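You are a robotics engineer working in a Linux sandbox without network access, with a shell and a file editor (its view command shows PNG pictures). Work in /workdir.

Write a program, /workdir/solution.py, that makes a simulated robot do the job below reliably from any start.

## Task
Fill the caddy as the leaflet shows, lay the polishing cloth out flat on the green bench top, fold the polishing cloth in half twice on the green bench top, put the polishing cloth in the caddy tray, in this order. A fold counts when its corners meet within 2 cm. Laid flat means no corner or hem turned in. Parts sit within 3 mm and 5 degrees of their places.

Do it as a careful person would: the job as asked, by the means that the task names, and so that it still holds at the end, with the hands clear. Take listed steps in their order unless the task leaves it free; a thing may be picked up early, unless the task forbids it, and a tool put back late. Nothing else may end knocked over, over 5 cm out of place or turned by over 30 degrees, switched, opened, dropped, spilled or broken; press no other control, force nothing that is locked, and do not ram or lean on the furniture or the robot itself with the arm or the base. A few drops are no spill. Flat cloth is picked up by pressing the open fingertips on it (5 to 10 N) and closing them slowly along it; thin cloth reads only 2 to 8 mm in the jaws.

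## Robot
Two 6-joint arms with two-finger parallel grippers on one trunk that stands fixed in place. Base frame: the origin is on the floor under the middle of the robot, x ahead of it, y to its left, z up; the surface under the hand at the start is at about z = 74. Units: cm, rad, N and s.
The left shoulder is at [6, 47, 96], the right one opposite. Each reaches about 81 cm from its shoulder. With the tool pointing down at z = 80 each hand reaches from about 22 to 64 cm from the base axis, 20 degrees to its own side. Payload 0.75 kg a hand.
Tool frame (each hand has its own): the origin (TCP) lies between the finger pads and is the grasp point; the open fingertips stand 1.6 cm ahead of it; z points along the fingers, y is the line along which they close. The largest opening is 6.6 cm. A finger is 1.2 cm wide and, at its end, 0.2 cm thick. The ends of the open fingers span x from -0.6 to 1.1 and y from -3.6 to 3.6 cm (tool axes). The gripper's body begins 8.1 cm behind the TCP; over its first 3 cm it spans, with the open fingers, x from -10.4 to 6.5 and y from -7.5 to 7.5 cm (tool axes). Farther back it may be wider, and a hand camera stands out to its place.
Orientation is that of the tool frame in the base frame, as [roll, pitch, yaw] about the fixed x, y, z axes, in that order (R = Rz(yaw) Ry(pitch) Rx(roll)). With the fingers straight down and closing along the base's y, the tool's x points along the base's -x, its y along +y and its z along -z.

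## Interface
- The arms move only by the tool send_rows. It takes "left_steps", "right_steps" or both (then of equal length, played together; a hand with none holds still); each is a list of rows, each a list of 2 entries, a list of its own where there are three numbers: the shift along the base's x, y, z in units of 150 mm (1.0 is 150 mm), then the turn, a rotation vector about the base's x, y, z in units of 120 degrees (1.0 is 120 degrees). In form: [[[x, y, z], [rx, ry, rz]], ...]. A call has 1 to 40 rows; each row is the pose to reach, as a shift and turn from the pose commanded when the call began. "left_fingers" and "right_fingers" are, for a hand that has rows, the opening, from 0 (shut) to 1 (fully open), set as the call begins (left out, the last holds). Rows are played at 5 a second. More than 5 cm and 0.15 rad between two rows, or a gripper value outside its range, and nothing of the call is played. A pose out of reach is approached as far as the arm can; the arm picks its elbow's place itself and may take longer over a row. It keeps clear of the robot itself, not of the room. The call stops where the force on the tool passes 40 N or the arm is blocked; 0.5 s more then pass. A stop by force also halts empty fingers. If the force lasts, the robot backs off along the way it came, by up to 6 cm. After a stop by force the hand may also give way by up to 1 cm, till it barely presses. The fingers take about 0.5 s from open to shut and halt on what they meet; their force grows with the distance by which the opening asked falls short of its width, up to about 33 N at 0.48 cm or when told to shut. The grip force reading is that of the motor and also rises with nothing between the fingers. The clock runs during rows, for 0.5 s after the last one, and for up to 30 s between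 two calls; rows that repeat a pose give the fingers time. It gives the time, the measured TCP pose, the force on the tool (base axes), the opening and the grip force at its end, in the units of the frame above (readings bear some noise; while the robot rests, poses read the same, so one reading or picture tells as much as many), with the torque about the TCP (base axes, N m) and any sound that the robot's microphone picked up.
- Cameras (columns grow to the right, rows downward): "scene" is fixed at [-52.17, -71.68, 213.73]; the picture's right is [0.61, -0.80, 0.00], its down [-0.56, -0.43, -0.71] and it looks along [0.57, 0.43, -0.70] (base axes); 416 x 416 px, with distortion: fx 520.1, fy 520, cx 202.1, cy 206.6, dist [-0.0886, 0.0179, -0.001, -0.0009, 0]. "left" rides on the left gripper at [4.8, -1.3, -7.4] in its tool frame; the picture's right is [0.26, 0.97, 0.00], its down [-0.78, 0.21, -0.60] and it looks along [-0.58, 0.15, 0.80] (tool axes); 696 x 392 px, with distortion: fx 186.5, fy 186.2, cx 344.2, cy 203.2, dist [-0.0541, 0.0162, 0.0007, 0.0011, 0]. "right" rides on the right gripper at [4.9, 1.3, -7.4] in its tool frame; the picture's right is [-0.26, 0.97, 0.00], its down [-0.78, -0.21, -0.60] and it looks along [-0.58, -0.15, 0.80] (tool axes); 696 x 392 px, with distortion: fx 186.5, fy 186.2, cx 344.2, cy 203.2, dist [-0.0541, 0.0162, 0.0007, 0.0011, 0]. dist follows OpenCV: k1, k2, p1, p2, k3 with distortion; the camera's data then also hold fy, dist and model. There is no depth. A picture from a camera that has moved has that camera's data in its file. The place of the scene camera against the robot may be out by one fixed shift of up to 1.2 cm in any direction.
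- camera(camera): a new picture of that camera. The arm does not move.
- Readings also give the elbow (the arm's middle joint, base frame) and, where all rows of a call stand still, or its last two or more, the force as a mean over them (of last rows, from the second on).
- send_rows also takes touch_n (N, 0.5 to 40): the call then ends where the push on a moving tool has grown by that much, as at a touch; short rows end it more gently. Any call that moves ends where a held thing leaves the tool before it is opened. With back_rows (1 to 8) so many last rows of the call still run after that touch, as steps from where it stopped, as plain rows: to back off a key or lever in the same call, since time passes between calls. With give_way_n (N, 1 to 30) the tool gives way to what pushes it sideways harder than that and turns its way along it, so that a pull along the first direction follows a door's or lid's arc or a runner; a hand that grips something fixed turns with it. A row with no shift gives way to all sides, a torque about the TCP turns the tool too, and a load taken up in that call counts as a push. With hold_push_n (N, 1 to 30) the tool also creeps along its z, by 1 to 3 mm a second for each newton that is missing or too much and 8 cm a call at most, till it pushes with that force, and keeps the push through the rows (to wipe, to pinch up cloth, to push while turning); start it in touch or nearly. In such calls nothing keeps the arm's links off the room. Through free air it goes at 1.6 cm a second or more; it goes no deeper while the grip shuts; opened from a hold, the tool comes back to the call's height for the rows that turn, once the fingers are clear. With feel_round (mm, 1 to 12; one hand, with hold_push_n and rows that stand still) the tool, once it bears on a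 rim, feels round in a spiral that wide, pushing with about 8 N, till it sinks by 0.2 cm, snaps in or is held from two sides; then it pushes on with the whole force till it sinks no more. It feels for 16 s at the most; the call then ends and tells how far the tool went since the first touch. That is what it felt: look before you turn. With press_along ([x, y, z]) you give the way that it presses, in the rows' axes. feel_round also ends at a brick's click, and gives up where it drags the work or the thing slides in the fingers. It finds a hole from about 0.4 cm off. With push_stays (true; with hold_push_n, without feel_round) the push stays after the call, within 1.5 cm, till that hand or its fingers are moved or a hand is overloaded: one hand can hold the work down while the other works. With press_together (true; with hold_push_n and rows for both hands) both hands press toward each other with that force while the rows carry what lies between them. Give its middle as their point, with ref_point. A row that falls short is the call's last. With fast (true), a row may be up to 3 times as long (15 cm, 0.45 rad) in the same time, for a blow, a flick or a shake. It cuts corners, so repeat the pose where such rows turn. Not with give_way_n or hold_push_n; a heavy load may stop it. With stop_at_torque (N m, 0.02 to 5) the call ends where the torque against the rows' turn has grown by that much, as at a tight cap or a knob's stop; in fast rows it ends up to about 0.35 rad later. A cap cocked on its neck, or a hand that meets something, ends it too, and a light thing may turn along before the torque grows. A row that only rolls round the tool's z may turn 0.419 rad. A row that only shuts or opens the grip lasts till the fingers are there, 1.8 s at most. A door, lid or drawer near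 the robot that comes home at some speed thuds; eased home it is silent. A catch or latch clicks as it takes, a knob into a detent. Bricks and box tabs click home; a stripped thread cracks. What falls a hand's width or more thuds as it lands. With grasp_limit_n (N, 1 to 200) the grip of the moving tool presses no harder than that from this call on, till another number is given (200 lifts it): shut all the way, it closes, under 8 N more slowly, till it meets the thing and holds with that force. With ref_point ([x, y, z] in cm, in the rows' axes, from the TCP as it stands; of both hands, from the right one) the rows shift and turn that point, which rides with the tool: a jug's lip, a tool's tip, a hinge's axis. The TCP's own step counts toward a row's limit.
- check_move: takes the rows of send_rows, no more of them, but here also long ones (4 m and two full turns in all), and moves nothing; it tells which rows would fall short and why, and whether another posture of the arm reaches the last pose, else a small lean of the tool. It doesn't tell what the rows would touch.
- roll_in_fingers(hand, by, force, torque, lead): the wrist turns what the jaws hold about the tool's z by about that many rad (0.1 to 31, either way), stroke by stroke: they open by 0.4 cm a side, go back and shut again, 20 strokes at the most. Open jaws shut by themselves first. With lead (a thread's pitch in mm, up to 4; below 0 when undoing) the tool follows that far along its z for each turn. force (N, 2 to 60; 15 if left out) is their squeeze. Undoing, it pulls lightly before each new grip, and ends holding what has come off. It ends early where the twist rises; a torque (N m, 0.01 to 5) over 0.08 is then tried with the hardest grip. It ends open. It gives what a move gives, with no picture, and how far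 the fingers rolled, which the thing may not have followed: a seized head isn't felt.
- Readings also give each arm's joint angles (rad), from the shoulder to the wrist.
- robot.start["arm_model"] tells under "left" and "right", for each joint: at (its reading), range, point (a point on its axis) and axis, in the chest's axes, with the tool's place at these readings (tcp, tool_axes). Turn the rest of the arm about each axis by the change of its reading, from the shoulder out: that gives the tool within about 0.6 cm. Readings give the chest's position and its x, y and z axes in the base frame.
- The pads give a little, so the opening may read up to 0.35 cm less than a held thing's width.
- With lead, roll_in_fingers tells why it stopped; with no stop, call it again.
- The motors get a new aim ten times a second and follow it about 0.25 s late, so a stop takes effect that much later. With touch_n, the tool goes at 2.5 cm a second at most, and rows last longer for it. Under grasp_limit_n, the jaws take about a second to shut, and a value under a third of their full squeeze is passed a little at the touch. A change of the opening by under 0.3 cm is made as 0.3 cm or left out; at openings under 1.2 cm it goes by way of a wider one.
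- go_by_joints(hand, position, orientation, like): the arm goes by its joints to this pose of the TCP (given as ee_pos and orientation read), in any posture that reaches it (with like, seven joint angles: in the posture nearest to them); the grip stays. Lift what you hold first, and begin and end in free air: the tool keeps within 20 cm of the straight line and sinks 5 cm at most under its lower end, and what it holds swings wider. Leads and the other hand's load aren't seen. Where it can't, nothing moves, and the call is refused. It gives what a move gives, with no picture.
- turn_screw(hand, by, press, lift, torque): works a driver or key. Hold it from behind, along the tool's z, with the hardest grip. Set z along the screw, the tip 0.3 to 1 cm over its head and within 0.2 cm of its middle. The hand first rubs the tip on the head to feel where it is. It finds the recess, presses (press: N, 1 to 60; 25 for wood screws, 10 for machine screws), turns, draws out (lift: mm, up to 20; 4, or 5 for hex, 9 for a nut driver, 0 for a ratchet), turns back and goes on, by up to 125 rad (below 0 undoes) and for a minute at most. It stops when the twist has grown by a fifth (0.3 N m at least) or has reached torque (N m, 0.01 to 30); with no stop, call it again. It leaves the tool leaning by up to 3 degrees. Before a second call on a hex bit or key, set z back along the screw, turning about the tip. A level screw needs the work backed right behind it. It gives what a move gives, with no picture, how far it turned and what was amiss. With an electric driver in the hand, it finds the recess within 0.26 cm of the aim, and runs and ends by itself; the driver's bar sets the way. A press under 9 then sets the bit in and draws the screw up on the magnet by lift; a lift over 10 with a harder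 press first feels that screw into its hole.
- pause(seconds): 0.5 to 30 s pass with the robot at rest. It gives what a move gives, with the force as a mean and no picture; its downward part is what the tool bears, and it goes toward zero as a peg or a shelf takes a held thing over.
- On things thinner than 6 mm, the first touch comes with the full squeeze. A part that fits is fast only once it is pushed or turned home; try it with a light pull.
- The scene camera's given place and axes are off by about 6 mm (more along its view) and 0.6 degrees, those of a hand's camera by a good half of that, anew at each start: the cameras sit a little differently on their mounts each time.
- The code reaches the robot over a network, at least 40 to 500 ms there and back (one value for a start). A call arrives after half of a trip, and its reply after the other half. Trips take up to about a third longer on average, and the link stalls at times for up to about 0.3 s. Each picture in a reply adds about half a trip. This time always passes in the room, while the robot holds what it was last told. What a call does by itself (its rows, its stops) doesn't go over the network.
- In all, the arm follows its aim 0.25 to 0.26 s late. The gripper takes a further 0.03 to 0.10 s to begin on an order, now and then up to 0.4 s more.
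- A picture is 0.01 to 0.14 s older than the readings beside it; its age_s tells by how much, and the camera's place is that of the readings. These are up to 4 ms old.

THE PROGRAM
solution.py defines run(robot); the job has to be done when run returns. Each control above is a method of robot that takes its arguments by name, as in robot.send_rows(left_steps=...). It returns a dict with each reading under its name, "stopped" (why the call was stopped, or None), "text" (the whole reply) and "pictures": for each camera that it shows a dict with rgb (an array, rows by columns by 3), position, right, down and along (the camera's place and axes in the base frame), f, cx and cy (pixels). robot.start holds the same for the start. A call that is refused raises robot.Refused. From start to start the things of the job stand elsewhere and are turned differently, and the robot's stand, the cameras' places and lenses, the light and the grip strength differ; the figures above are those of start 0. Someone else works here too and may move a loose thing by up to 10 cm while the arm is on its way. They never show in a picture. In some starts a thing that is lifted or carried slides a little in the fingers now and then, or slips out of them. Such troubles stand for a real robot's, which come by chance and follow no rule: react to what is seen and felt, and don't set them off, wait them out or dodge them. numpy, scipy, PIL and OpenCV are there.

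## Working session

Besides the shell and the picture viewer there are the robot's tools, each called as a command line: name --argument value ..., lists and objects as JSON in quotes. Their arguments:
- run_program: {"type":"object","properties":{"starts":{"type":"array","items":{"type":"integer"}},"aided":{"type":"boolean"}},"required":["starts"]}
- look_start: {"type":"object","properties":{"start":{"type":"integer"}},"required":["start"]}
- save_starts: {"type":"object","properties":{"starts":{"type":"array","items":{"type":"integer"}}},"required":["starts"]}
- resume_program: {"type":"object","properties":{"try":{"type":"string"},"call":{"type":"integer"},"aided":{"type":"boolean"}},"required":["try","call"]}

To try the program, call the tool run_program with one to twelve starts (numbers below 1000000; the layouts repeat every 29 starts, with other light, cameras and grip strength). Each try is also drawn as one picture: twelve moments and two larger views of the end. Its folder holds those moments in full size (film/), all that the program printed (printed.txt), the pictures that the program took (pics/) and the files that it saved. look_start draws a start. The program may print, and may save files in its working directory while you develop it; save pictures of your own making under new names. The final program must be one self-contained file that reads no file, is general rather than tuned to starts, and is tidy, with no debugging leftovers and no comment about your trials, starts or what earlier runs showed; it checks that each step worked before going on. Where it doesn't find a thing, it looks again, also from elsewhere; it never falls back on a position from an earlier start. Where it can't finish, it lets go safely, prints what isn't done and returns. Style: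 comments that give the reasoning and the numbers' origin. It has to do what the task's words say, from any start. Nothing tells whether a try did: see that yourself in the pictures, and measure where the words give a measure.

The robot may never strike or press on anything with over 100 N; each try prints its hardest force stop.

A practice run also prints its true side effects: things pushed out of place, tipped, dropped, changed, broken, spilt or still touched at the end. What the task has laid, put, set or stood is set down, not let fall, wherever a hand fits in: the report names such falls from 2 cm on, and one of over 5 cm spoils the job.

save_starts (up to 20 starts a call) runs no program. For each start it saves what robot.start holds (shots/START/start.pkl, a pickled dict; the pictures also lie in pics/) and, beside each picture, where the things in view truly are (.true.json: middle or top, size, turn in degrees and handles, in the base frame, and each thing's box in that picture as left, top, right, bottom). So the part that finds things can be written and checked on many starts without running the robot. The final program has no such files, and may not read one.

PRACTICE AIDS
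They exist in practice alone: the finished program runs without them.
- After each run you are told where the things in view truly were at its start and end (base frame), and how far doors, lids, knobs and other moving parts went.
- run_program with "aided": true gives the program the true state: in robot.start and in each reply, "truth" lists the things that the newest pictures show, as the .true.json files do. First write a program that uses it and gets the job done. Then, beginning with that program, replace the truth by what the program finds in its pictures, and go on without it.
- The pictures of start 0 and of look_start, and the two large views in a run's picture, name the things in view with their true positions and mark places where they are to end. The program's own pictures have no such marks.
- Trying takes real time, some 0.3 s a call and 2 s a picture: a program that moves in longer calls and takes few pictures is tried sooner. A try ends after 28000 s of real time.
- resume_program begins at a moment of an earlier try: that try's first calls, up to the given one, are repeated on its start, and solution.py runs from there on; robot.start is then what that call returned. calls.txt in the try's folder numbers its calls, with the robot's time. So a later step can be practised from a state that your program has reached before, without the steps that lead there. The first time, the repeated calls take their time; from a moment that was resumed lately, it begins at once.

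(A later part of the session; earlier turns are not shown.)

```bash
cd /workdir; cat src/k_spread.py; cat src/i_cloth.py
```

```text
# ---------------------------------------------------------------- spreading the cloth

NEAR_X = 28.5                         # where the spread cloth's near edge is to lie
AHEAD = np.array([1.0, 0.0, 0.0])
HANG = np.array([37.0, 0.0, 130.0])   # from here the cloth hangs within both hands' reach


def toward(degrees):
    return flat(np.radians(degrees))


class Spreading(Handling):
    """Lays the cloth out flat.

    Whatever hangs lowest is a corner, and under that hangs the opposite one. Stretched between
    the two, the cloth is laid down as a doubled triangle, whose top layer ends in a third corner.
    From two neighbouring corners it hangs open. Corners that trail as it is laid come to lie
    flat, so it is laid away from the robot first, and then back by those.
    """

    def __init__(self, work):
        super().__init__(work)
        # The cloth's left edge: clear of the caddy, and where both hands reach it.
        self.edge = min(self.scene.caddy[1] - 15, 3.0)
        self.near = np.array([48, self.scene.caddy[1] - 53, BENCH_Z])
        # The near hem is laid a little stretched, or it keeps a wrinkle.
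        self.endings = [(self.spot(NEAR_X, -0.3, 0.1), toward(-45)), (self.spot(NEAR_X, SIDE + 0.3, 0.1), toward(45))]

    def spot(self, x, across, height):
        """A point so far to the right of the cloth's left edge and so high over the bench."""
        return np.array([x, self.edge - across, BENCH_Z + height])

    def look(self, tag=""):
        self.work.park(self.left)
        outline = self.survey(self.near)
        self.near = outline.middle
        corners, gap = outline.quadrangle()  # say(
        dump(self, outline, tag); say("LOOK", tag, self.rig.robot.n, self.rig.robot.t, len(outline.views), round(outline.area / SIDE ** 2, 3), norm(corners - np.roll(corners, 1, 0)), round(float(gap), 2), true_cloth(self))
        return outline

    def hang_up(self, outline):
        """The right hand pinches the cloth near a tip of its outline, and lifts it."""
        cells = (outline.middle + grid(*[np.arange(-24, 24.1, 0.75)] * 2, 0.0)).reshape(-1, 3)
        tips = np.array([tip for _, tip, _, _ in outline.corners()] or [outline.middle])
        costs = 3 * np.maximum(2.8 - outline.depth(cells), 0) + norm(cells[:, None] - tips).min(1)
        costs += np.maximum(norm((cells - self.right.shoulder)[:, :2]) - 56, 0) - 0.5 * norm(cells - outline.middle)
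        costs += 3 * np.maximum(6 - self.scene.caddy_distance(cells), 0) + 3 * np.maximum(self.scene.front + 4 - cells[:, 0], 0)
        spot = cells[costs.argmin()]
        inward = unit(outline.middle - spot + 0.01 * AHEAD)
        lines = [(spot, flat(heading(inward) + turn), abs(turn)) for turn in (0, 0.5, -0.5, 1, -1)]
        pinch, = self.best_of(self.choices(self.right, spot, inward, lines, 5.0))
        self.work.go(self.right, self.scene.raised(self.right, pinch.pose, 12), opening=pinch.opening)
        say("  heap", true_tip(self, spot))
        if not self.pinch_up(pinch):
            raise Trouble("the cloth couldn't be pinched up")
        self.carry({self.right: [(at_height(0.8 * spot + 0.2 * HANG, 108), pinch.yaw),
                                 (HANG, self.right.bearing(HANG) + np.pi / 2)]}, 18)

    def go_round(self, arm, turn):
        """Move the level, open hand on an arc round the hanging cloth, to point at it from there."""
        now = wrap(heading(arm.pose[1][:, 2]) - arm.bearing(HANG))
        turns = np.linspace(now, turn, 2 + int(abs(turn - now) / 0.2))[1:]
        self.rig.move(arm, *[aimed(at_height(HANG, 94), 18, arm.bearing(HANG) + t, 90) for t in turns], speed=25, hold=2)

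    def look_round(self, arm, holder):
        """The cloth hanging from the other hand, seen from straight on and from both sides."""
        self.work.go(arm, aimed(at_height(HANG, 94), 18, arm.bearing(HANG), 90), opening=MAX_OPENING)
        views = [self.rig.look(arm)]
        for side in (-1, 1):
            self.go_round(arm, side * arm.side * np.pi / 4)
            views.append(self.rig.look(arm))
        hanging = Hanging(views, tips_of(holder.pose))
        say("HANG", arm.name, self.rig.robot.n, self.rig.robot.t, hanging.length, hanging.tip, true_cloth(self))
        if hanging.tip[2] < 102.5 or holder.pose[0][2] < HANG[2] - 5:
            return hanging
        # Seen from far below, a tip can't be told from what hangs in front of it.
        self.carry({holder: [(HANG - 12 * UP, yaw_of(holder.pose[1]))]})
        return self.look_round(arm, holder)

    def take_tip(self, arm, hanging, height):
        """Shut the level jaws so high above the hanging cloth's tip, and tell whether they hold it."""
        tail, point = hanging.section(height + 1.4, 5), hanging.section(height, 3).mean(0)
        yaw = min(arm.bearing(HANG) + np.radians([45, -45]), key=lambda a: np.ptp(tail @ flat(a + np.pi / 2)))
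        self.go_round(arm, yaw - arm.bearing(HANG))
        # Low down the wrist has to clear the robot's platform, higher up its straight posture.
        before, pose = (aimed(point, short, yaw, 75 + 1.2 * (point[2] - 88)) for short in (9, 0))
        self.rig.move(arm, before)
        self.rig.move(arm, pose, speed=10, hold=2)
        self.rig.shut(arm)
        say("  grip", arm.name, self.rig.robot.n, np.degrees(yaw).round(), arm.pose[0], arm.pose[0] - pose[0], arm.width, true_near(self, arm))
        if self.holds(arm):
            self.rig.move(arm, (pose[0], rot_z(arm.bearing(pose[0]) - yaw) @ pose[1]))
            return True
        self.rig.move(arm, before, opening=MAX_OPENING)
        self.go_round(arm, 0)
        return False

    def pass_on(self, arm, other, length):
        """The hand that holds the tip lifts it, as the other one lets go."""
        # The old hold goes round and down to its own side first, so that the cloth doesn't fall far.
        spots = np.linspace(tips_of(arm.pose), at_height(HANG, 110), 4)[1:]
        aparts = min(0.88 * length, 27) * unit([[0, other.side, up] for up in (0.7, 0.1, -0.4)])
        self.carry({arm: [(spot, arm.bearing(spot)) for spot in spots],
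                    other: [(spot, other.bearing(spot)) for spot in spots + aparts]}, 18, lean=0.6)
        self.rig.jaws(other, MAX_OPENING)
        self.rig.swing(other, (other.pose[0] - 12 * flat(other.bearing(HANG)) + 3 * UP, other.pose[1]))
        # From jaws that lie one above the other, the cloth hangs straightest.
        self.carry({arm: [(HANG, arm.bearing(HANG) - arm.side * np.pi / 2)]}, 12, hold=3)

    def take_diagonal(self):
        """Pass the cloth from hand to hand till they hold opposite corners; return how far apart."""
        free, holder, misses = self.left, self.right, 0
        for enough in (35, 35, 34, 33, 32, 32):
            hanging = self.look_round(free, holder)
            if not self.take_tip(free, hanging, 2.5 if misses else 1.6):
                # Turned another way, it shows another outline.
                misses += 1
                yaw = holder.bearing(HANG) - holder.side * (0.5 if misses % 2 else 2.3)
                self.carry({holder: [(tips_of(holder.pose), yaw)]}, hold=5)
            elif hanging.length > enough:     # from a corner it hangs 44 cm, less the grip and its curling
                return min(hanging.length + (-0.4 if misses else 0.5), 38.5)
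            else:
                self.pass_on(free, holder, hanging.length)
                free, holder, misses = holder, free, 0
        raise Trouble("two opposite corners were not found")

    def bring_both(self, ends, yaws, rises=(0.25, 0.55, 0.85, 1), shares=(0, 0.15, 0.55, 1), lean=0.0):
        """Bring both hands to their ends, upward first, with the cloth between them kept as taut."""
        starts, ends = np.array([tips_of(arm.pose) for arm in self.rig.arms]), np.array(ends)
        lines = np.array([starts[1] - starts[0], ends[1] - ends[0]])
        ways = {}
        for arm, start, end, yaw, side in zip(self.rig.arms, starts, ends, yaws, (-1, 1)):
            first = wrap(yaw_of(arm.pose[1]) - arm.bearing(start)) + arm.bearing(start)
            last = wrap(yaw - arm.bearing(end)) + arm.bearing(end)
            ways[arm] = []
            for share, rise in zip(shares, rises):
                middle = starts.mean(0) + (ends - starts).mean(0) * [share, share, rise]
                half = unit([1 - share, share] @ unit(lines)) * ([1 - share, share] @ norm(lines)) / 2
                ways[arm].append((middle + side * half, first + (last - first) * share))
        self.carry(ways, 16, hold=4, lean=lean)
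        say("  hang", self.rig.robot.t, np.degrees(yaws).round(), norm(lines[1]), true_cloth(self))

    def lay(self, ways, yaws, lean=0.0, above=3.0):
        """Lift the cloth till it hangs clear above the start of both hands' ways, and lead it along them."""
        self.bring_both([way[0] + above * UP for way in ways], yaws, lean=lean)
        self.rig.look()  # say(
        self.carry({arm: [(spot, yaw) for spot in way] for arm, way, yaw in zip(self.rig.arms, ways, yaws)}, 11, lean=lean)
        say("  laid", true_cloth(self))

    def lay_triangle(self, span):
        """Stretch the diagonal and lay the two halves on each other; the left hand keeps hold."""
        yaws, steps = (-np.pi / 2, np.pi / 2), (0.25, 0.5, 0.75, 1)
        self.bring_both([self.spot(44, 1.5 + across, 35) for across in (0, span)], yaws, steps, steps)
        ways = [glide(self.spot(30, 1.5 + across, 0), AHEAD, 24, 3) for across in (0, span)]
        self.carry({arm: [(spot, yaw) for spot in (way[0] + 4 * UP, *way)]
                    for arm, way, yaw in zip(self.rig.arms, ways, yaws)}, 12, lean=0.35)
        self.release({self.right: 3 * toward(-90)})
        return self.spot(50, 1.5 + span / 2, 0)

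    def take_apex(self, near):
        """The right hand pinches the triangle's top layer, which may end 7 cm short of the lower one."""
        pinch = None
        for depth in (0, 9, 6.5):
            if pinch:
                self.undo(pinch)
            outline = Outline([self.view_of(self.right, near - 3 * AHEAD, 30)], self.scene)
            outline.views = [self.rig.last_view]; dump(self, outline, "apex"); say("APEX", depth, self.rig.robot.n, self.rig.robot.t, true_cloth(self))
            points = outline.points[np.abs(outline.points[:, 1] - near[1]) < 13]
            if outline.area < 150 or not len(points):
                raise Trouble("the cloth's free corners were not seen")
            tip = points[points[:, 0].argmax()]
            if depth:
                spot = tip - AHEAD * np.clip(tip[0] - 36.5, 6.5, depth)
                spots = [(spot, flat(turn), abs(abs(turn) - 0.8)) for turn in np.arange(-1.2, 1.3, 0.4)]
                choices = self.choices(self.right, tip, -AHEAD, spots)
            else:
                choices = self.at_corner(self.right, outline, tip, -AHEAD)
            pinch = self.take(self.best_of(choices, beside=self.left.pose)[0], outline, 9.0)
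            if self.right.width < 0.29:       # a pleat of one layer reads up to 0.27 cm
                break
        return pinch

    def lay_away(self, lengths, acrosses, yaws):
        """Draw the cloth out away from the robot, from so far below each hand and right of its edge.

        Its lower end is let down in front of the bench, whose edge then combs the corners out.
        The hands stay above the bottles till the near hem is well on the bench, and sink short of them.
        """
        front = self.scene.front
        ways = [[self.spot(x, 1 + across, max(length - less, 10))
                 for x, less in ((front - 3.3, 1), (front - 3.3, 9), (33, 14), (44, 17), (56.5, 17.5))]
                + [self.spot(52.5, 1 + across, 5.5)] for length, across in zip(lengths, acrosses)]
        self.lay(ways, yaws, 0.25)
        self.release({arm: 0 * AHEAD for arm in self.rig.arms}, 3.0)
        self.near = self.spot(43, SIDE / 2, 0)

    def near_corners(self, outline):
        """The outline's near left and near right tip, each as doubt, tip and inward direction."""
        corners, found = outline.corners(), []
        for way in (toward(135), toward(-135)):
            point = outline.points[(outline.points @ way).argmax()]
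            close = [corner[:3] for corner in corners if norm(corner[1] - point) < 3]
            found.append(close[0] if close else (9.0, point, -way))
        say("  near", [(doubt, true_tip(self, tip), round(np.degrees(heading(inward)))) for doubt, tip, inward in found], norm(found[0][1] - found[1][1]))
        return found

    def take_both(self, outline, pinches):
        """Make two pinches, one after the other, since each draws the cloth along a little."""
        return [self.take(pinch, outline) for pinch in pinches]

    def turn_round(self, outline, corners):
        """Lay the cloth away from the robot by its near tips, so that the far ones come near."""
        pinches = self.best_of(*(self.at_corner(arm, outline, tip, inward, 1.8)
                                 for arm, (_, tip, inward) in zip(self.rig.arms, corners)))
        # Where the holds lie on the cloth, going by its near hem and the better of its corners.
        point, hem = outline.longest_edge(-AHEAD)
        lengths = [SIDE - (pinch.hold - point) @ np.cross(UP, hem) for pinch in pinches]
        left = corners[0][1] if corners[0][0] < corners[1][0] else corners[1][1] - SIDE * hem
        acrosses = np.array([(pinch.spot - left) @ hem for pinch in pinches])
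        say("  turn", np.degrees(heading(hem)), lengths, acrosses)
        pinches = self.take_both(outline, pinches)
        self.lay_away(np.clip(lengths, 17, 29), acrosses - acrosses[0] + np.clip(acrosses[0], 2, 7), [pinch.yaw for pinch in pinches])

    def lay_flat(self, outline, corners):
        """Let the cloth hang from its near hem and draw it out toward the robot."""
        choices, hem = [], unit(corners[1][1] - corners[0][1])
        square = np.cross(UP, hem)
        for arm, (_, tip, _), ending in zip(self.rig.arms, corners, self.endings):
            # Square to the hem and 2.5 cm from the corner, a pleat can be drawn out again.
            edge = outline.points[norm(outline.points - tip - hem * arm.side * 2.5).argmin()]
            choices.append(self.choices(arm, tip, unit(hem * arm.side + square),
                                        [(edge + square * (PINCH / 2 + 1), square, 0)], ending=ending))
        pinches = self.take_both(outline, self.best_of(*choices))
        laid = [pinch.moved(*ending) for pinch, ending in zip(pinches, self.endings)]
        self.lay([glide(p.hold, AHEAD, NEAR_X + SIDE - p.hold[0], 4.5) for p in laid], [p.yaw for p in laid])
        self.undo(*laid)
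        self.near = self.spot(NEAR_X + 14, SIDE / 2, 0)

    def open_out(self, outline):
        """Get from any heap to the cloth lying open."""
        self.hang_up(outline)
        pinch = self.take_apex(self.lay_triangle(self.take_diagonal()))
        span = max(norm(tips_of(self.left.pose) - tips_of(self.right.pose)), 22)
        self.lay_away([SIDE - 2, SIDE - 0.7 * norm(pinch.hold - pinch.tip)], [2, 1.5 + span], (-np.pi / 2, pinch.yaw))

    @staticmethod
    def lies_flat(outline):
        corners, gap = outline.quadrangle()
        return gap < 1.1 and np.abs(norm(corners - np.roll(corners, 1, 0)) - SIDE).max() < 1.3

    def spread(self, outline):
        """Work on the cloth till it lies flat, and return its outline."""
        troubles = 0
        for _ in range(14):
            if self.lies_flat(outline):
                return outline
            if self.rig.robot.t > LIMIT[0]: raise Abort("late")  # say(
            corners = self.near_corners(outline)
            apart = norm(corners[0][1] - corners[1][1])
            try:
                if outline.area < 0.55 * SIDE ** 2 or not 18 < apart < SIDE + 2 or troubles > 1:
                    last = "open_out"  # say(
                    if self.rig.robot.t > LIMIT[0] - 130: raise Abort("late")  # say(
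                    self.open_out(outline)
                elif not troubles and apart > SIDE - 1.5 and all(
                        doubt < 1.6 and tip[0] > self.scene.front + 1 for doubt, tip, _ in corners):
                    last = "lay_flat"  # say(
                    self.lay_flat(outline, corners)
                else:
                    last = "turn_round"  # say(
                    self.turn_round(outline, corners)
                troubles = 0
            except Trouble as trouble:
                say("TROUBLE", last, trouble); last = "let_go"
                troubles += 1
                self.let_go()
            outline = self.look(last)
        raise Trouble("the cloth wouldn't lie flat")

    def let_go(self):
        """After a mishap: lower what is still held onto the bench, open the jaws and rise."""
        holders = [arm for arm in self.rig.arms if self.holds(arm)]
        # One hand is enough to lower the cloth, and two might pull against each other.
        for arm in sorted(self.rig.arms, key=lambda arm: arm in holders[-1:]):
            if arm in holders[-1:] and tips_of(arm.pose)[2] > BENCH_Z + 4:
                # It is lifted clear of the caddy and the bench's edge, and let down on free bench.
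                self.near = self.spot(42, 16 - 3 * arm.side, 3)
                spots = [at_height(0.7 * tips_of(arm.pose) + 0.3 * HANG, 118), at_height(self.near, 118), self.near]
                try:
                    self.carry({arm: [(spot, arm.bearing(spot)) for spot in spots]}, 16)
                except Trouble:
                    pass
            self.rig.jaws(arm, 4.0)
            if arm.pose[0][2] < ABOVE_ALL:
                self.rig.swing(arm, self.scene.raised(arm, arm.pose, ABOVE_ALL - arm.pose[0][2]), speed=12)
            self.work.park(arm)
LIMIT = [1e9]  # say(


# ---------------------------------------------------------------- seeing the cloth

SIDE = 31.5                           # of the square cloth, as measured in the pictures
CELL = 0.2                            # of the maps of the bench


def yellow(view):
    """How much each pixel looks like the cloth; overexposed, it is paler and greener."""
    bright = ramp(view.val, 220, 250)
    return view.hue_near(45 + 4 * bright, 11 + 4 * bright) * ramp(view.sat + 0.15 * bright, 0.4, 0.6)


def crossing(a, u, b, v):
    """Where two level lines meet, each given as a point and a direction."""
    return a + u * np.cross(b - a, v)[2] / (np.cross(u, v)[2] + 1e-9)


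class Outline:
    """The cloth's outline on the bench, from one or more views."""

    def __init__(self, views, scene, z=BENCH_Z + 0.1):
        xs, ys = np.arange(12, 90, CELL), scene.caddy[1] + np.arange(-90, 15, CELL)
        cells = grid(xs, ys, z)
        cloth, seen = np.ones(cells.shape[:2], np.float32), np.zeros(cells.shape[:2], bool)
        for view in views:
            colour, free = cv2.split(sample(np.dstack([yellow(view), view.free]).astype(np.float32),
                                            view.project(cells, spread=3.0)))
            # What stands up from the bench hides some of it, but never the same part in all views.
            cloth = np.where(free > 0.99, np.minimum(cloth, colour), cloth)
            seen |= free > 0.99
        seen &= scene.caddy_distance(cells) > 0.3
        mask = cv2.morphologyEx(((cloth > 0.5) & seen).astype(np.uint8), cv2.MORPH_CLOSE, np.ones((3, 3)))
        contours = cv2.findContours(mask, cv2.RETR_EXTERNAL, cv2.CHAIN_APPROX_NONE)[0]
        contour = max(contours, key=cv2.contourArea, default=np.zeros((1, 1, 2), np.int32))
        mask = cv2.drawContours(0 * mask, [contour], 0, 1, -1)
        self.area, self.middle, self.origin = mask.sum() * CELL ** 2, cells[mask > 0].mean(0), cells[0, 0]
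        inside, outside = (cv2.distanceTransform(m, cv2.DIST_L2, cv2.DIST_MASK_PRECISE) for m in (mask, 1 - mask))
        self.depths = (inside - outside + 0.5 - mask) * CELL
        rows, columns = contour[:, 0, 1], contour[:, 0, 0]
        hidden = cv2.dilate((~seen).astype(np.uint8), np.ones((5, 5)))[rows, columns]
        # Points 0.25 cm apart, counterclockwise as seen from above.
        points = gaussian_filter1d(cells[rows, columns], 1.0, axis=0, mode="wrap")
        way = np.r_[0, np.cumsum(norm(np.diff(points, axis=0)))]
        steps = np.arange(0, way[-1] + 0.01, 0.25)
        self.points = np.array([np.interp(steps, way, column) for column in points.T]).T
        self.hidden = np.interp(steps, way, hidden) > 0

    def depth(self, points):
        """How far the points lie inside the outline; negative outside."""
        return sample(self.depths + 50, (points - self.origin)[..., 1::-1] / CELL) - 50

    def inward(self, i):
        return np.cross(UP, self.line(i - 8, i + 9)[1])

    def line(self, first, last):
        """A point and the direction of the line through a run of the outline, and its crookedness."""
        run = np.take(self.points, np.arange(first, last), axis=0, mode="wrap")
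        _, spread, axes = np.linalg.svd(run - run.mean(0), full_matrices=False)
        return run.mean(0), axes[0] * np.sign(axes[0] @ (run[-1] - run[0])), spread[1] / np.sqrt(len(run))

    def corners(self):
        """The outline's tips as (doubt, tip, inward direction, index), the likest to a corner first."""
        before, after = (unit(np.roll(self.points, k, 0) - self.points) for k in (10, -10))
        sharp = (before * after).sum(1) - 2 * (np.cross(after, before)[:, 2] < 0)
        found = []
        while sharp.max() > -0.7:
            i = sharp.argmax()
            sharp[np.arange(i - 10, i + 11) % len(sharp)] = -2
            if np.take(self.hidden, np.arange(i - 6, i + 7), mode="wrap").any():
                continue
            doubt = 0
            for length in (24, 12):   # a true corner has straight edges at a right angle
                (a, u, bend_a), (b, v, bend_b) = self.line(i - length, i - 1), self.line(i + 2, i + length + 1)
                doubt += abs(np.arcsin(np.clip(u @ v, -1, 1))) + 3 * (bend_a + bend_b)
            tip = crossing(a, u, b, v)
            found.append((doubt, tip if norm(tip - self.points[i]) < 1 else self.points[i], unit(v - u), i))
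        return sorted(found, key=lambda corner: corner[0])

    def longest_edge(self, outward):
        """A point on the longest straight edge that faces about outward, and its counterclockwise direction."""
        hull = cv2.convexHull(self.points[:, :2].astype(np.float32))
        ends = cv2.approxPolyDP(hull, 0.7, True)[:, 0]
        ends = np.c_[ends, self.points[:len(ends), 2]]
        edges = np.roll(ends, -1, 0) - ends
        i = (norm(edges) * np.maximum(np.cross(unit(edges), UP) @ outward - 0.6, 0) ** 0.25).argmax()
        return ends[i], unit(edges[i])

    def quadrangle(self):
        """Near left, near right, far right and far left corner, and the outline's worst gap to them."""
        box = cv2.boxPoints(cv2.minAreaRect(self.points[:, :2].astype(np.float32)))
        box = np.c_[box, self.points[:4, 2]]
        box = box[np.argsort([wrap(heading(p - box.mean(0)) - np.radians(270)) for p in box])]
        lines = []
        for a, b in zip(box, np.roll(box, -1, 0)):
            first, last = (norm(self.points - (a + (b - a) * share)).argmin() for share in (0.12, 0.88))
            lines.append(self.line(first, first + max((last - first) % len(self.points), 3))[:2])
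        corners = np.array([crossing(*lines[i - 1], *lines[i]) for i in range(4)])
        return corners, np.abs(self.depth(np.linspace(corners, np.roll(corners, -1, 0), 40))).max()

    def shift_in(self, view, near, radius, guess=np.zeros(3)):
        """How far a new view shows the outline round a point to have shifted, and how well it fits.

        Shifts within 4 cm of the guess are tried. The fit is 1 if all that is seen agrees.
        """
        steps = CELL * np.arange(-20 - int(radius / CELL), 21 + int(radius / CELL))
        cells = grid(near[0] + steps, near[1] + steps, self.origin[2])
        colour, free = cv2.split(sample(np.dstack([yellow(view), view.free]).astype(np.float32),
                                        view.project(cells + guess, spread=3.0)))
        depth, seen = self.depth(cells[20:-20, 20:-20]), np.float32(free > 0.99)
        pattern = np.float32(np.sign(depth) * (np.abs(depth) < 1.5) * (norm(cells[20:-20, 20:-20] - near) < radius))
        agree = cv2.matchTemplate((2 * colour - 1) * seen, pattern, cv2.TM_CCORR)
        fit = agree / np.maximum(cv2.matchTemplate(seen, np.abs(pattern), cv2.TM_CCORR), 0.4 * np.abs(pattern).sum() + 1)
        shifts = grid(CELL * np.arange(-20, 21), CELL * np.arange(-20, 21), 0.0)
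        best = np.unravel_index((fit - 0.01 * norm(shifts)).argmax(), fit.shape)
        return guess + shifts[best], fit[best]


class Hanging:
    """The cloth hanging from a point, as views from several sides show it."""

    def __init__(self, views, top):
        steps = np.arange(-14, 14.1, 0.4)
        self.heights = np.arange(BENCH_Z + 6, top[2] - 8, 0.4)
        self.cells = np.stack(np.meshgrid(top[0] + steps, top[1] + steps, self.heights, indexing="ij"), -1)
        self.gaps = 0                 # how far each cell lies outside the views' outlines, in sum
        for view in views:
            pixels = view.project(self.cells)
            labels = cv2.connectedComponents(np.uint8(yellow(view) * view.free > 0.5))[1]
            plumb = sample(np.float32(labels), pixels[25:46:2, 25:46:2].round())
            counts = np.bincount(plumb.astype(int).ravel(), minlength=2)[1:]
            if counts.max() < 200:
                raise Trouble("the hanging cloth was not seen")
            outside = ~np.isin(labels, 1 + np.flatnonzero(counts > 0.2 * counts.max()))
            distance = sample(cv2.distanceTransform(np.uint8(outside), cv2.DIST_L2, 5) - 500, pixels) + 500
            self.gaps = self.gaps + distance * norm((top - view.pose[0])[:2]) / view.focal[0]
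        # The cloth sways between the views, so a cell need not lie inside all outlines.
        self.tip = self.cells.reshape(-1, 3)[(self.cells[..., 2] + 0.8 * self.gaps).argmin()]
        self.length = top[2] - self.tip[2]

    def section(self, height, radius=np.inf):
        """The cells that the cloth may fill at this height over its tip, within a radius of it."""
        level = np.abs(self.heights - self.tip[2] - height).argmin()
        cells = self.cells[:, :, level]
        gaps = np.where(norm((cells - self.tip)[..., :2]) < radius, self.gaps[:, :, level], np.inf)
        return cells[gaps < gaps.min() + 0.2]
```

```bash
cd /workdir; cut -c1-230 runs/041*/log.txt | tail -n 16; cat src/dbg.py | sed -n 30,76p; ls runs/041*/pics | tr '\n' ' '
```

```text
LOOK fold1 7 360.3 2 0.52 [32.03, 16.08, 31.78, 15.55] 0.77 T[[61.3,-17.0,0.2],[29.8,-17.4,0.1],[29.8,-17.7,0.3],[61.1,-18.1,0.1]] open 0.51 top 75.6
  end right 9 [0.4, -0.4] 0.9800000190734863 [30.62, -17.26, 74.2] 8.59 [0.91, 0.42, 2.16, -0.16, 0.32, 2.56]
  down [0.1, 0.38, 4.59, 10.2] T[[61.3,-17.0,0.2],[29.9,-17.4,0.0],[29.7,-17.6,0.1],[61.1,-18.1,0.1]] open 0.51 top 75.6
  dragged [0.99, 0.37, 4.59, 10.3] T[[61.3,-17.0,0.2],[30.3,-16.5,0.0],[30.2,-16.7,0.1],[61.1,-18.1,0.1]] open 0.5 top 75.6
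  step [1.93, 0.4, 2.81, 12.2] T[[61.2,-17.0,0.2],[30.3,-15.6,0.0],[30.2,-15.8,0.1],[61.0,-18.2,0.2]] open 0.49 top 75.8
  step [2.7, 0.42, 1.55, 10.5] T[[61.2,-17.0,0.2],[30.3,-15.1,0.0],[30.2,-15.1,0.1],[61.0,-18.2,0.3]] open 0.48 top 75.9
  step [3.41, 0.46, 0.55, 9.1] T[[61.2,-17.0,0.2],[30.3,-15.2,0.1],[30.1,-13.8,0.2],[61.0,-18.2,0.3]] open 0.48 top 76.0
  creased [3.43, 0.45, 0.55, 8.6] T[[61.2,-17.0,0.2],[30.3,-15.2,0.1],[30.1,-13.8,0.2],[61.0,-18.2,0.3]] open 0.48 top 76.0
  left T[[61.2,-17.0,0.2],[30.0,-16.0,0.1],[29.6,-15.7,0.2],[60.9,-18.2,0.3]] open 0.5 top 76.2
  down [-0.94, 0.13, 4.59, 6.9] T[[61.2,-17.0,0.2],[30.0,-16.0,0.1],[29.6,-15.7,0.2],[60.9,-18.2,0.3]] open 0.5 top 76.2
  shut [1.49, 0.35, 0.22, 8.9] 403.1 T[[61.3,-16.9,0.2],[29.8,-16.0,0.2],[30.4,-16.9,3.3],[61.0,-18.2,0.3]] open 0.5 top 77.3
  up 0.22 T[[60.6,-16.8,0.2],[29.3,-18.5,1.8],[30.2,-18.7,4.8],[60.4,-18.1,0.3]] open 0.48 top 78.8
KEY=dict(oil='oil',wax='wax',lube='lubricant',gloss='gloss',string='cleaner')
def true_of(f,b):
    """estimated middle less the true one, both in the caddy's frame"""
    r=f.rig.robot; t=r.truth(KEY[b.name]); c=r.truth('care caddy')
    if not t or not c: return ''
    o,R=caddy_pose(f.scene.caddy); true=(np.array(t['centre'])-[*c['centre'][:2],74])@rot_z(np.radians(c['yaw']+90))
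    return f"err {np.round((b.at(b.height/2)-o)@R-true,2).tolist()} tilt {t['tilt']}/{np.degrees(np.arccos(b.axis[2])):.1f}"

class Abort(Exception): pass
NTROUBLE=[0,3]
def abort_check():
    NTROUBLE[0]+=1
    if NTROUBLE[0]>=NTROUBLE[1]: raise Abort('too many troubles')
def true_corners(f):
    r=f.rig.robot; t=r.truth('polishing'); c=r.truth('care caddy')
    if not t or not c: return None,None
    if 'frame' not in r.__dict__: r.frame=(f.scene.caddy.copy(),np.array([*c['centre'][:2],74]),rot_z(np.radians(c['yaw']+90)))
    return in_caddy(r.frame[0],(np.array(t['own_corners'])-r.frame[1])@r.frame[2]),t
def true_cloth(f):
    C,t=true_corners(f)
    return '' if C is None else f"T{(C-[0,0,74]).round(1).tolist()} open {t['lies_open']} top {t['top_z']}".replace(', ',',')
def true_tip(f,p):
    C,t=true_corners(f)
    if C is None: return ''
    i=norm((C-p)[:,:2]).argmin(); return f"c{i} {(p-C[i])[:2].round(1).tolist()}"
def dump(f,O,tag):
    """top view of a survey"""
    half,sc=25,6; m=np.array([45,f.edge-17]); n=2*half*sc; a=half-np.arange(n)/sc
    cells=grid(m[0]+a,m[1]+a,74.1); im=np.zeros((n,n,3),np.float32)
    for v in O.views[::-1]:
        u=v.project(cells); k=sample(v.free,u)>.99; im[k]=sample(v.rgb,u)[k]
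    px=lambda p:(int((m[1]+half-p[1])*sc),int((m[0]+half-p[0])*sc))
    for p,h in zip(O.points[::3],O.hidden[::3]): cv2.circle(im,px(p),0,(255,0,0) if h else (0,0,255))
    for d,t,i,_ in O.corners()[:5]: cv2.putText(im,f'{d:.1f}',px(t-1.5*i),0,.4,(0,0,0))
    C=true_corners(f)[0]
    for k,c in enumerate([] if C is None else C): cv2.circle(im,px(c),3+k,(255,0,255) if c[2]<74.4 else (255,255,255))
    cv2.putText(im,f'{START} {f.rig.robot.n} {tag}',(2,12),0,.45,(255,255,255))
    cv2.imwrite(f'top_{f.rig.robot.n:04d}.png',np.clip(im,0,255).astype(np.uint8)[...,::-1])
import os
START=int(os.getcwd().split('start')[-1].split('_')[0]) if 'start' in os.getcwd() else 0
def true_near(f,arm):
    C,t=true_corners(f)
    if C is None: return ''
    p,R=arm.pose; i=norm(C-p).argmin(); return f"c{i} in tool {((C[i]-p)@R).round(1).tolist()}"
def tipz(p):
    a=p.arm; P,R=a.pose; s=-np.sign(R[:,1]@p.across); t=min((P+R@[x,s*a.width/2,TIP] for x in(-.6,1.1)),key=lambda t:t[2])
    return [float((t-p.tip)@p.inward),float(t[2]-74),a.width,float(a.force[2])]
185_right.json 185_right.png 186_left.json 186_left.png 187_right.json 187_right.png 190_right.json 190_right.png 192_right.json 192_right.png 194_right.json 194_right.png 201_right.json 201_right.png 203_right.json 203_right.png 209_right.json 209_right.png 213_right.json 213_right.png 216_right.json 216_right.png 222_right.json 222_right.png 224_right.json 224_right.png 226_right.json 226_right.png 
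```

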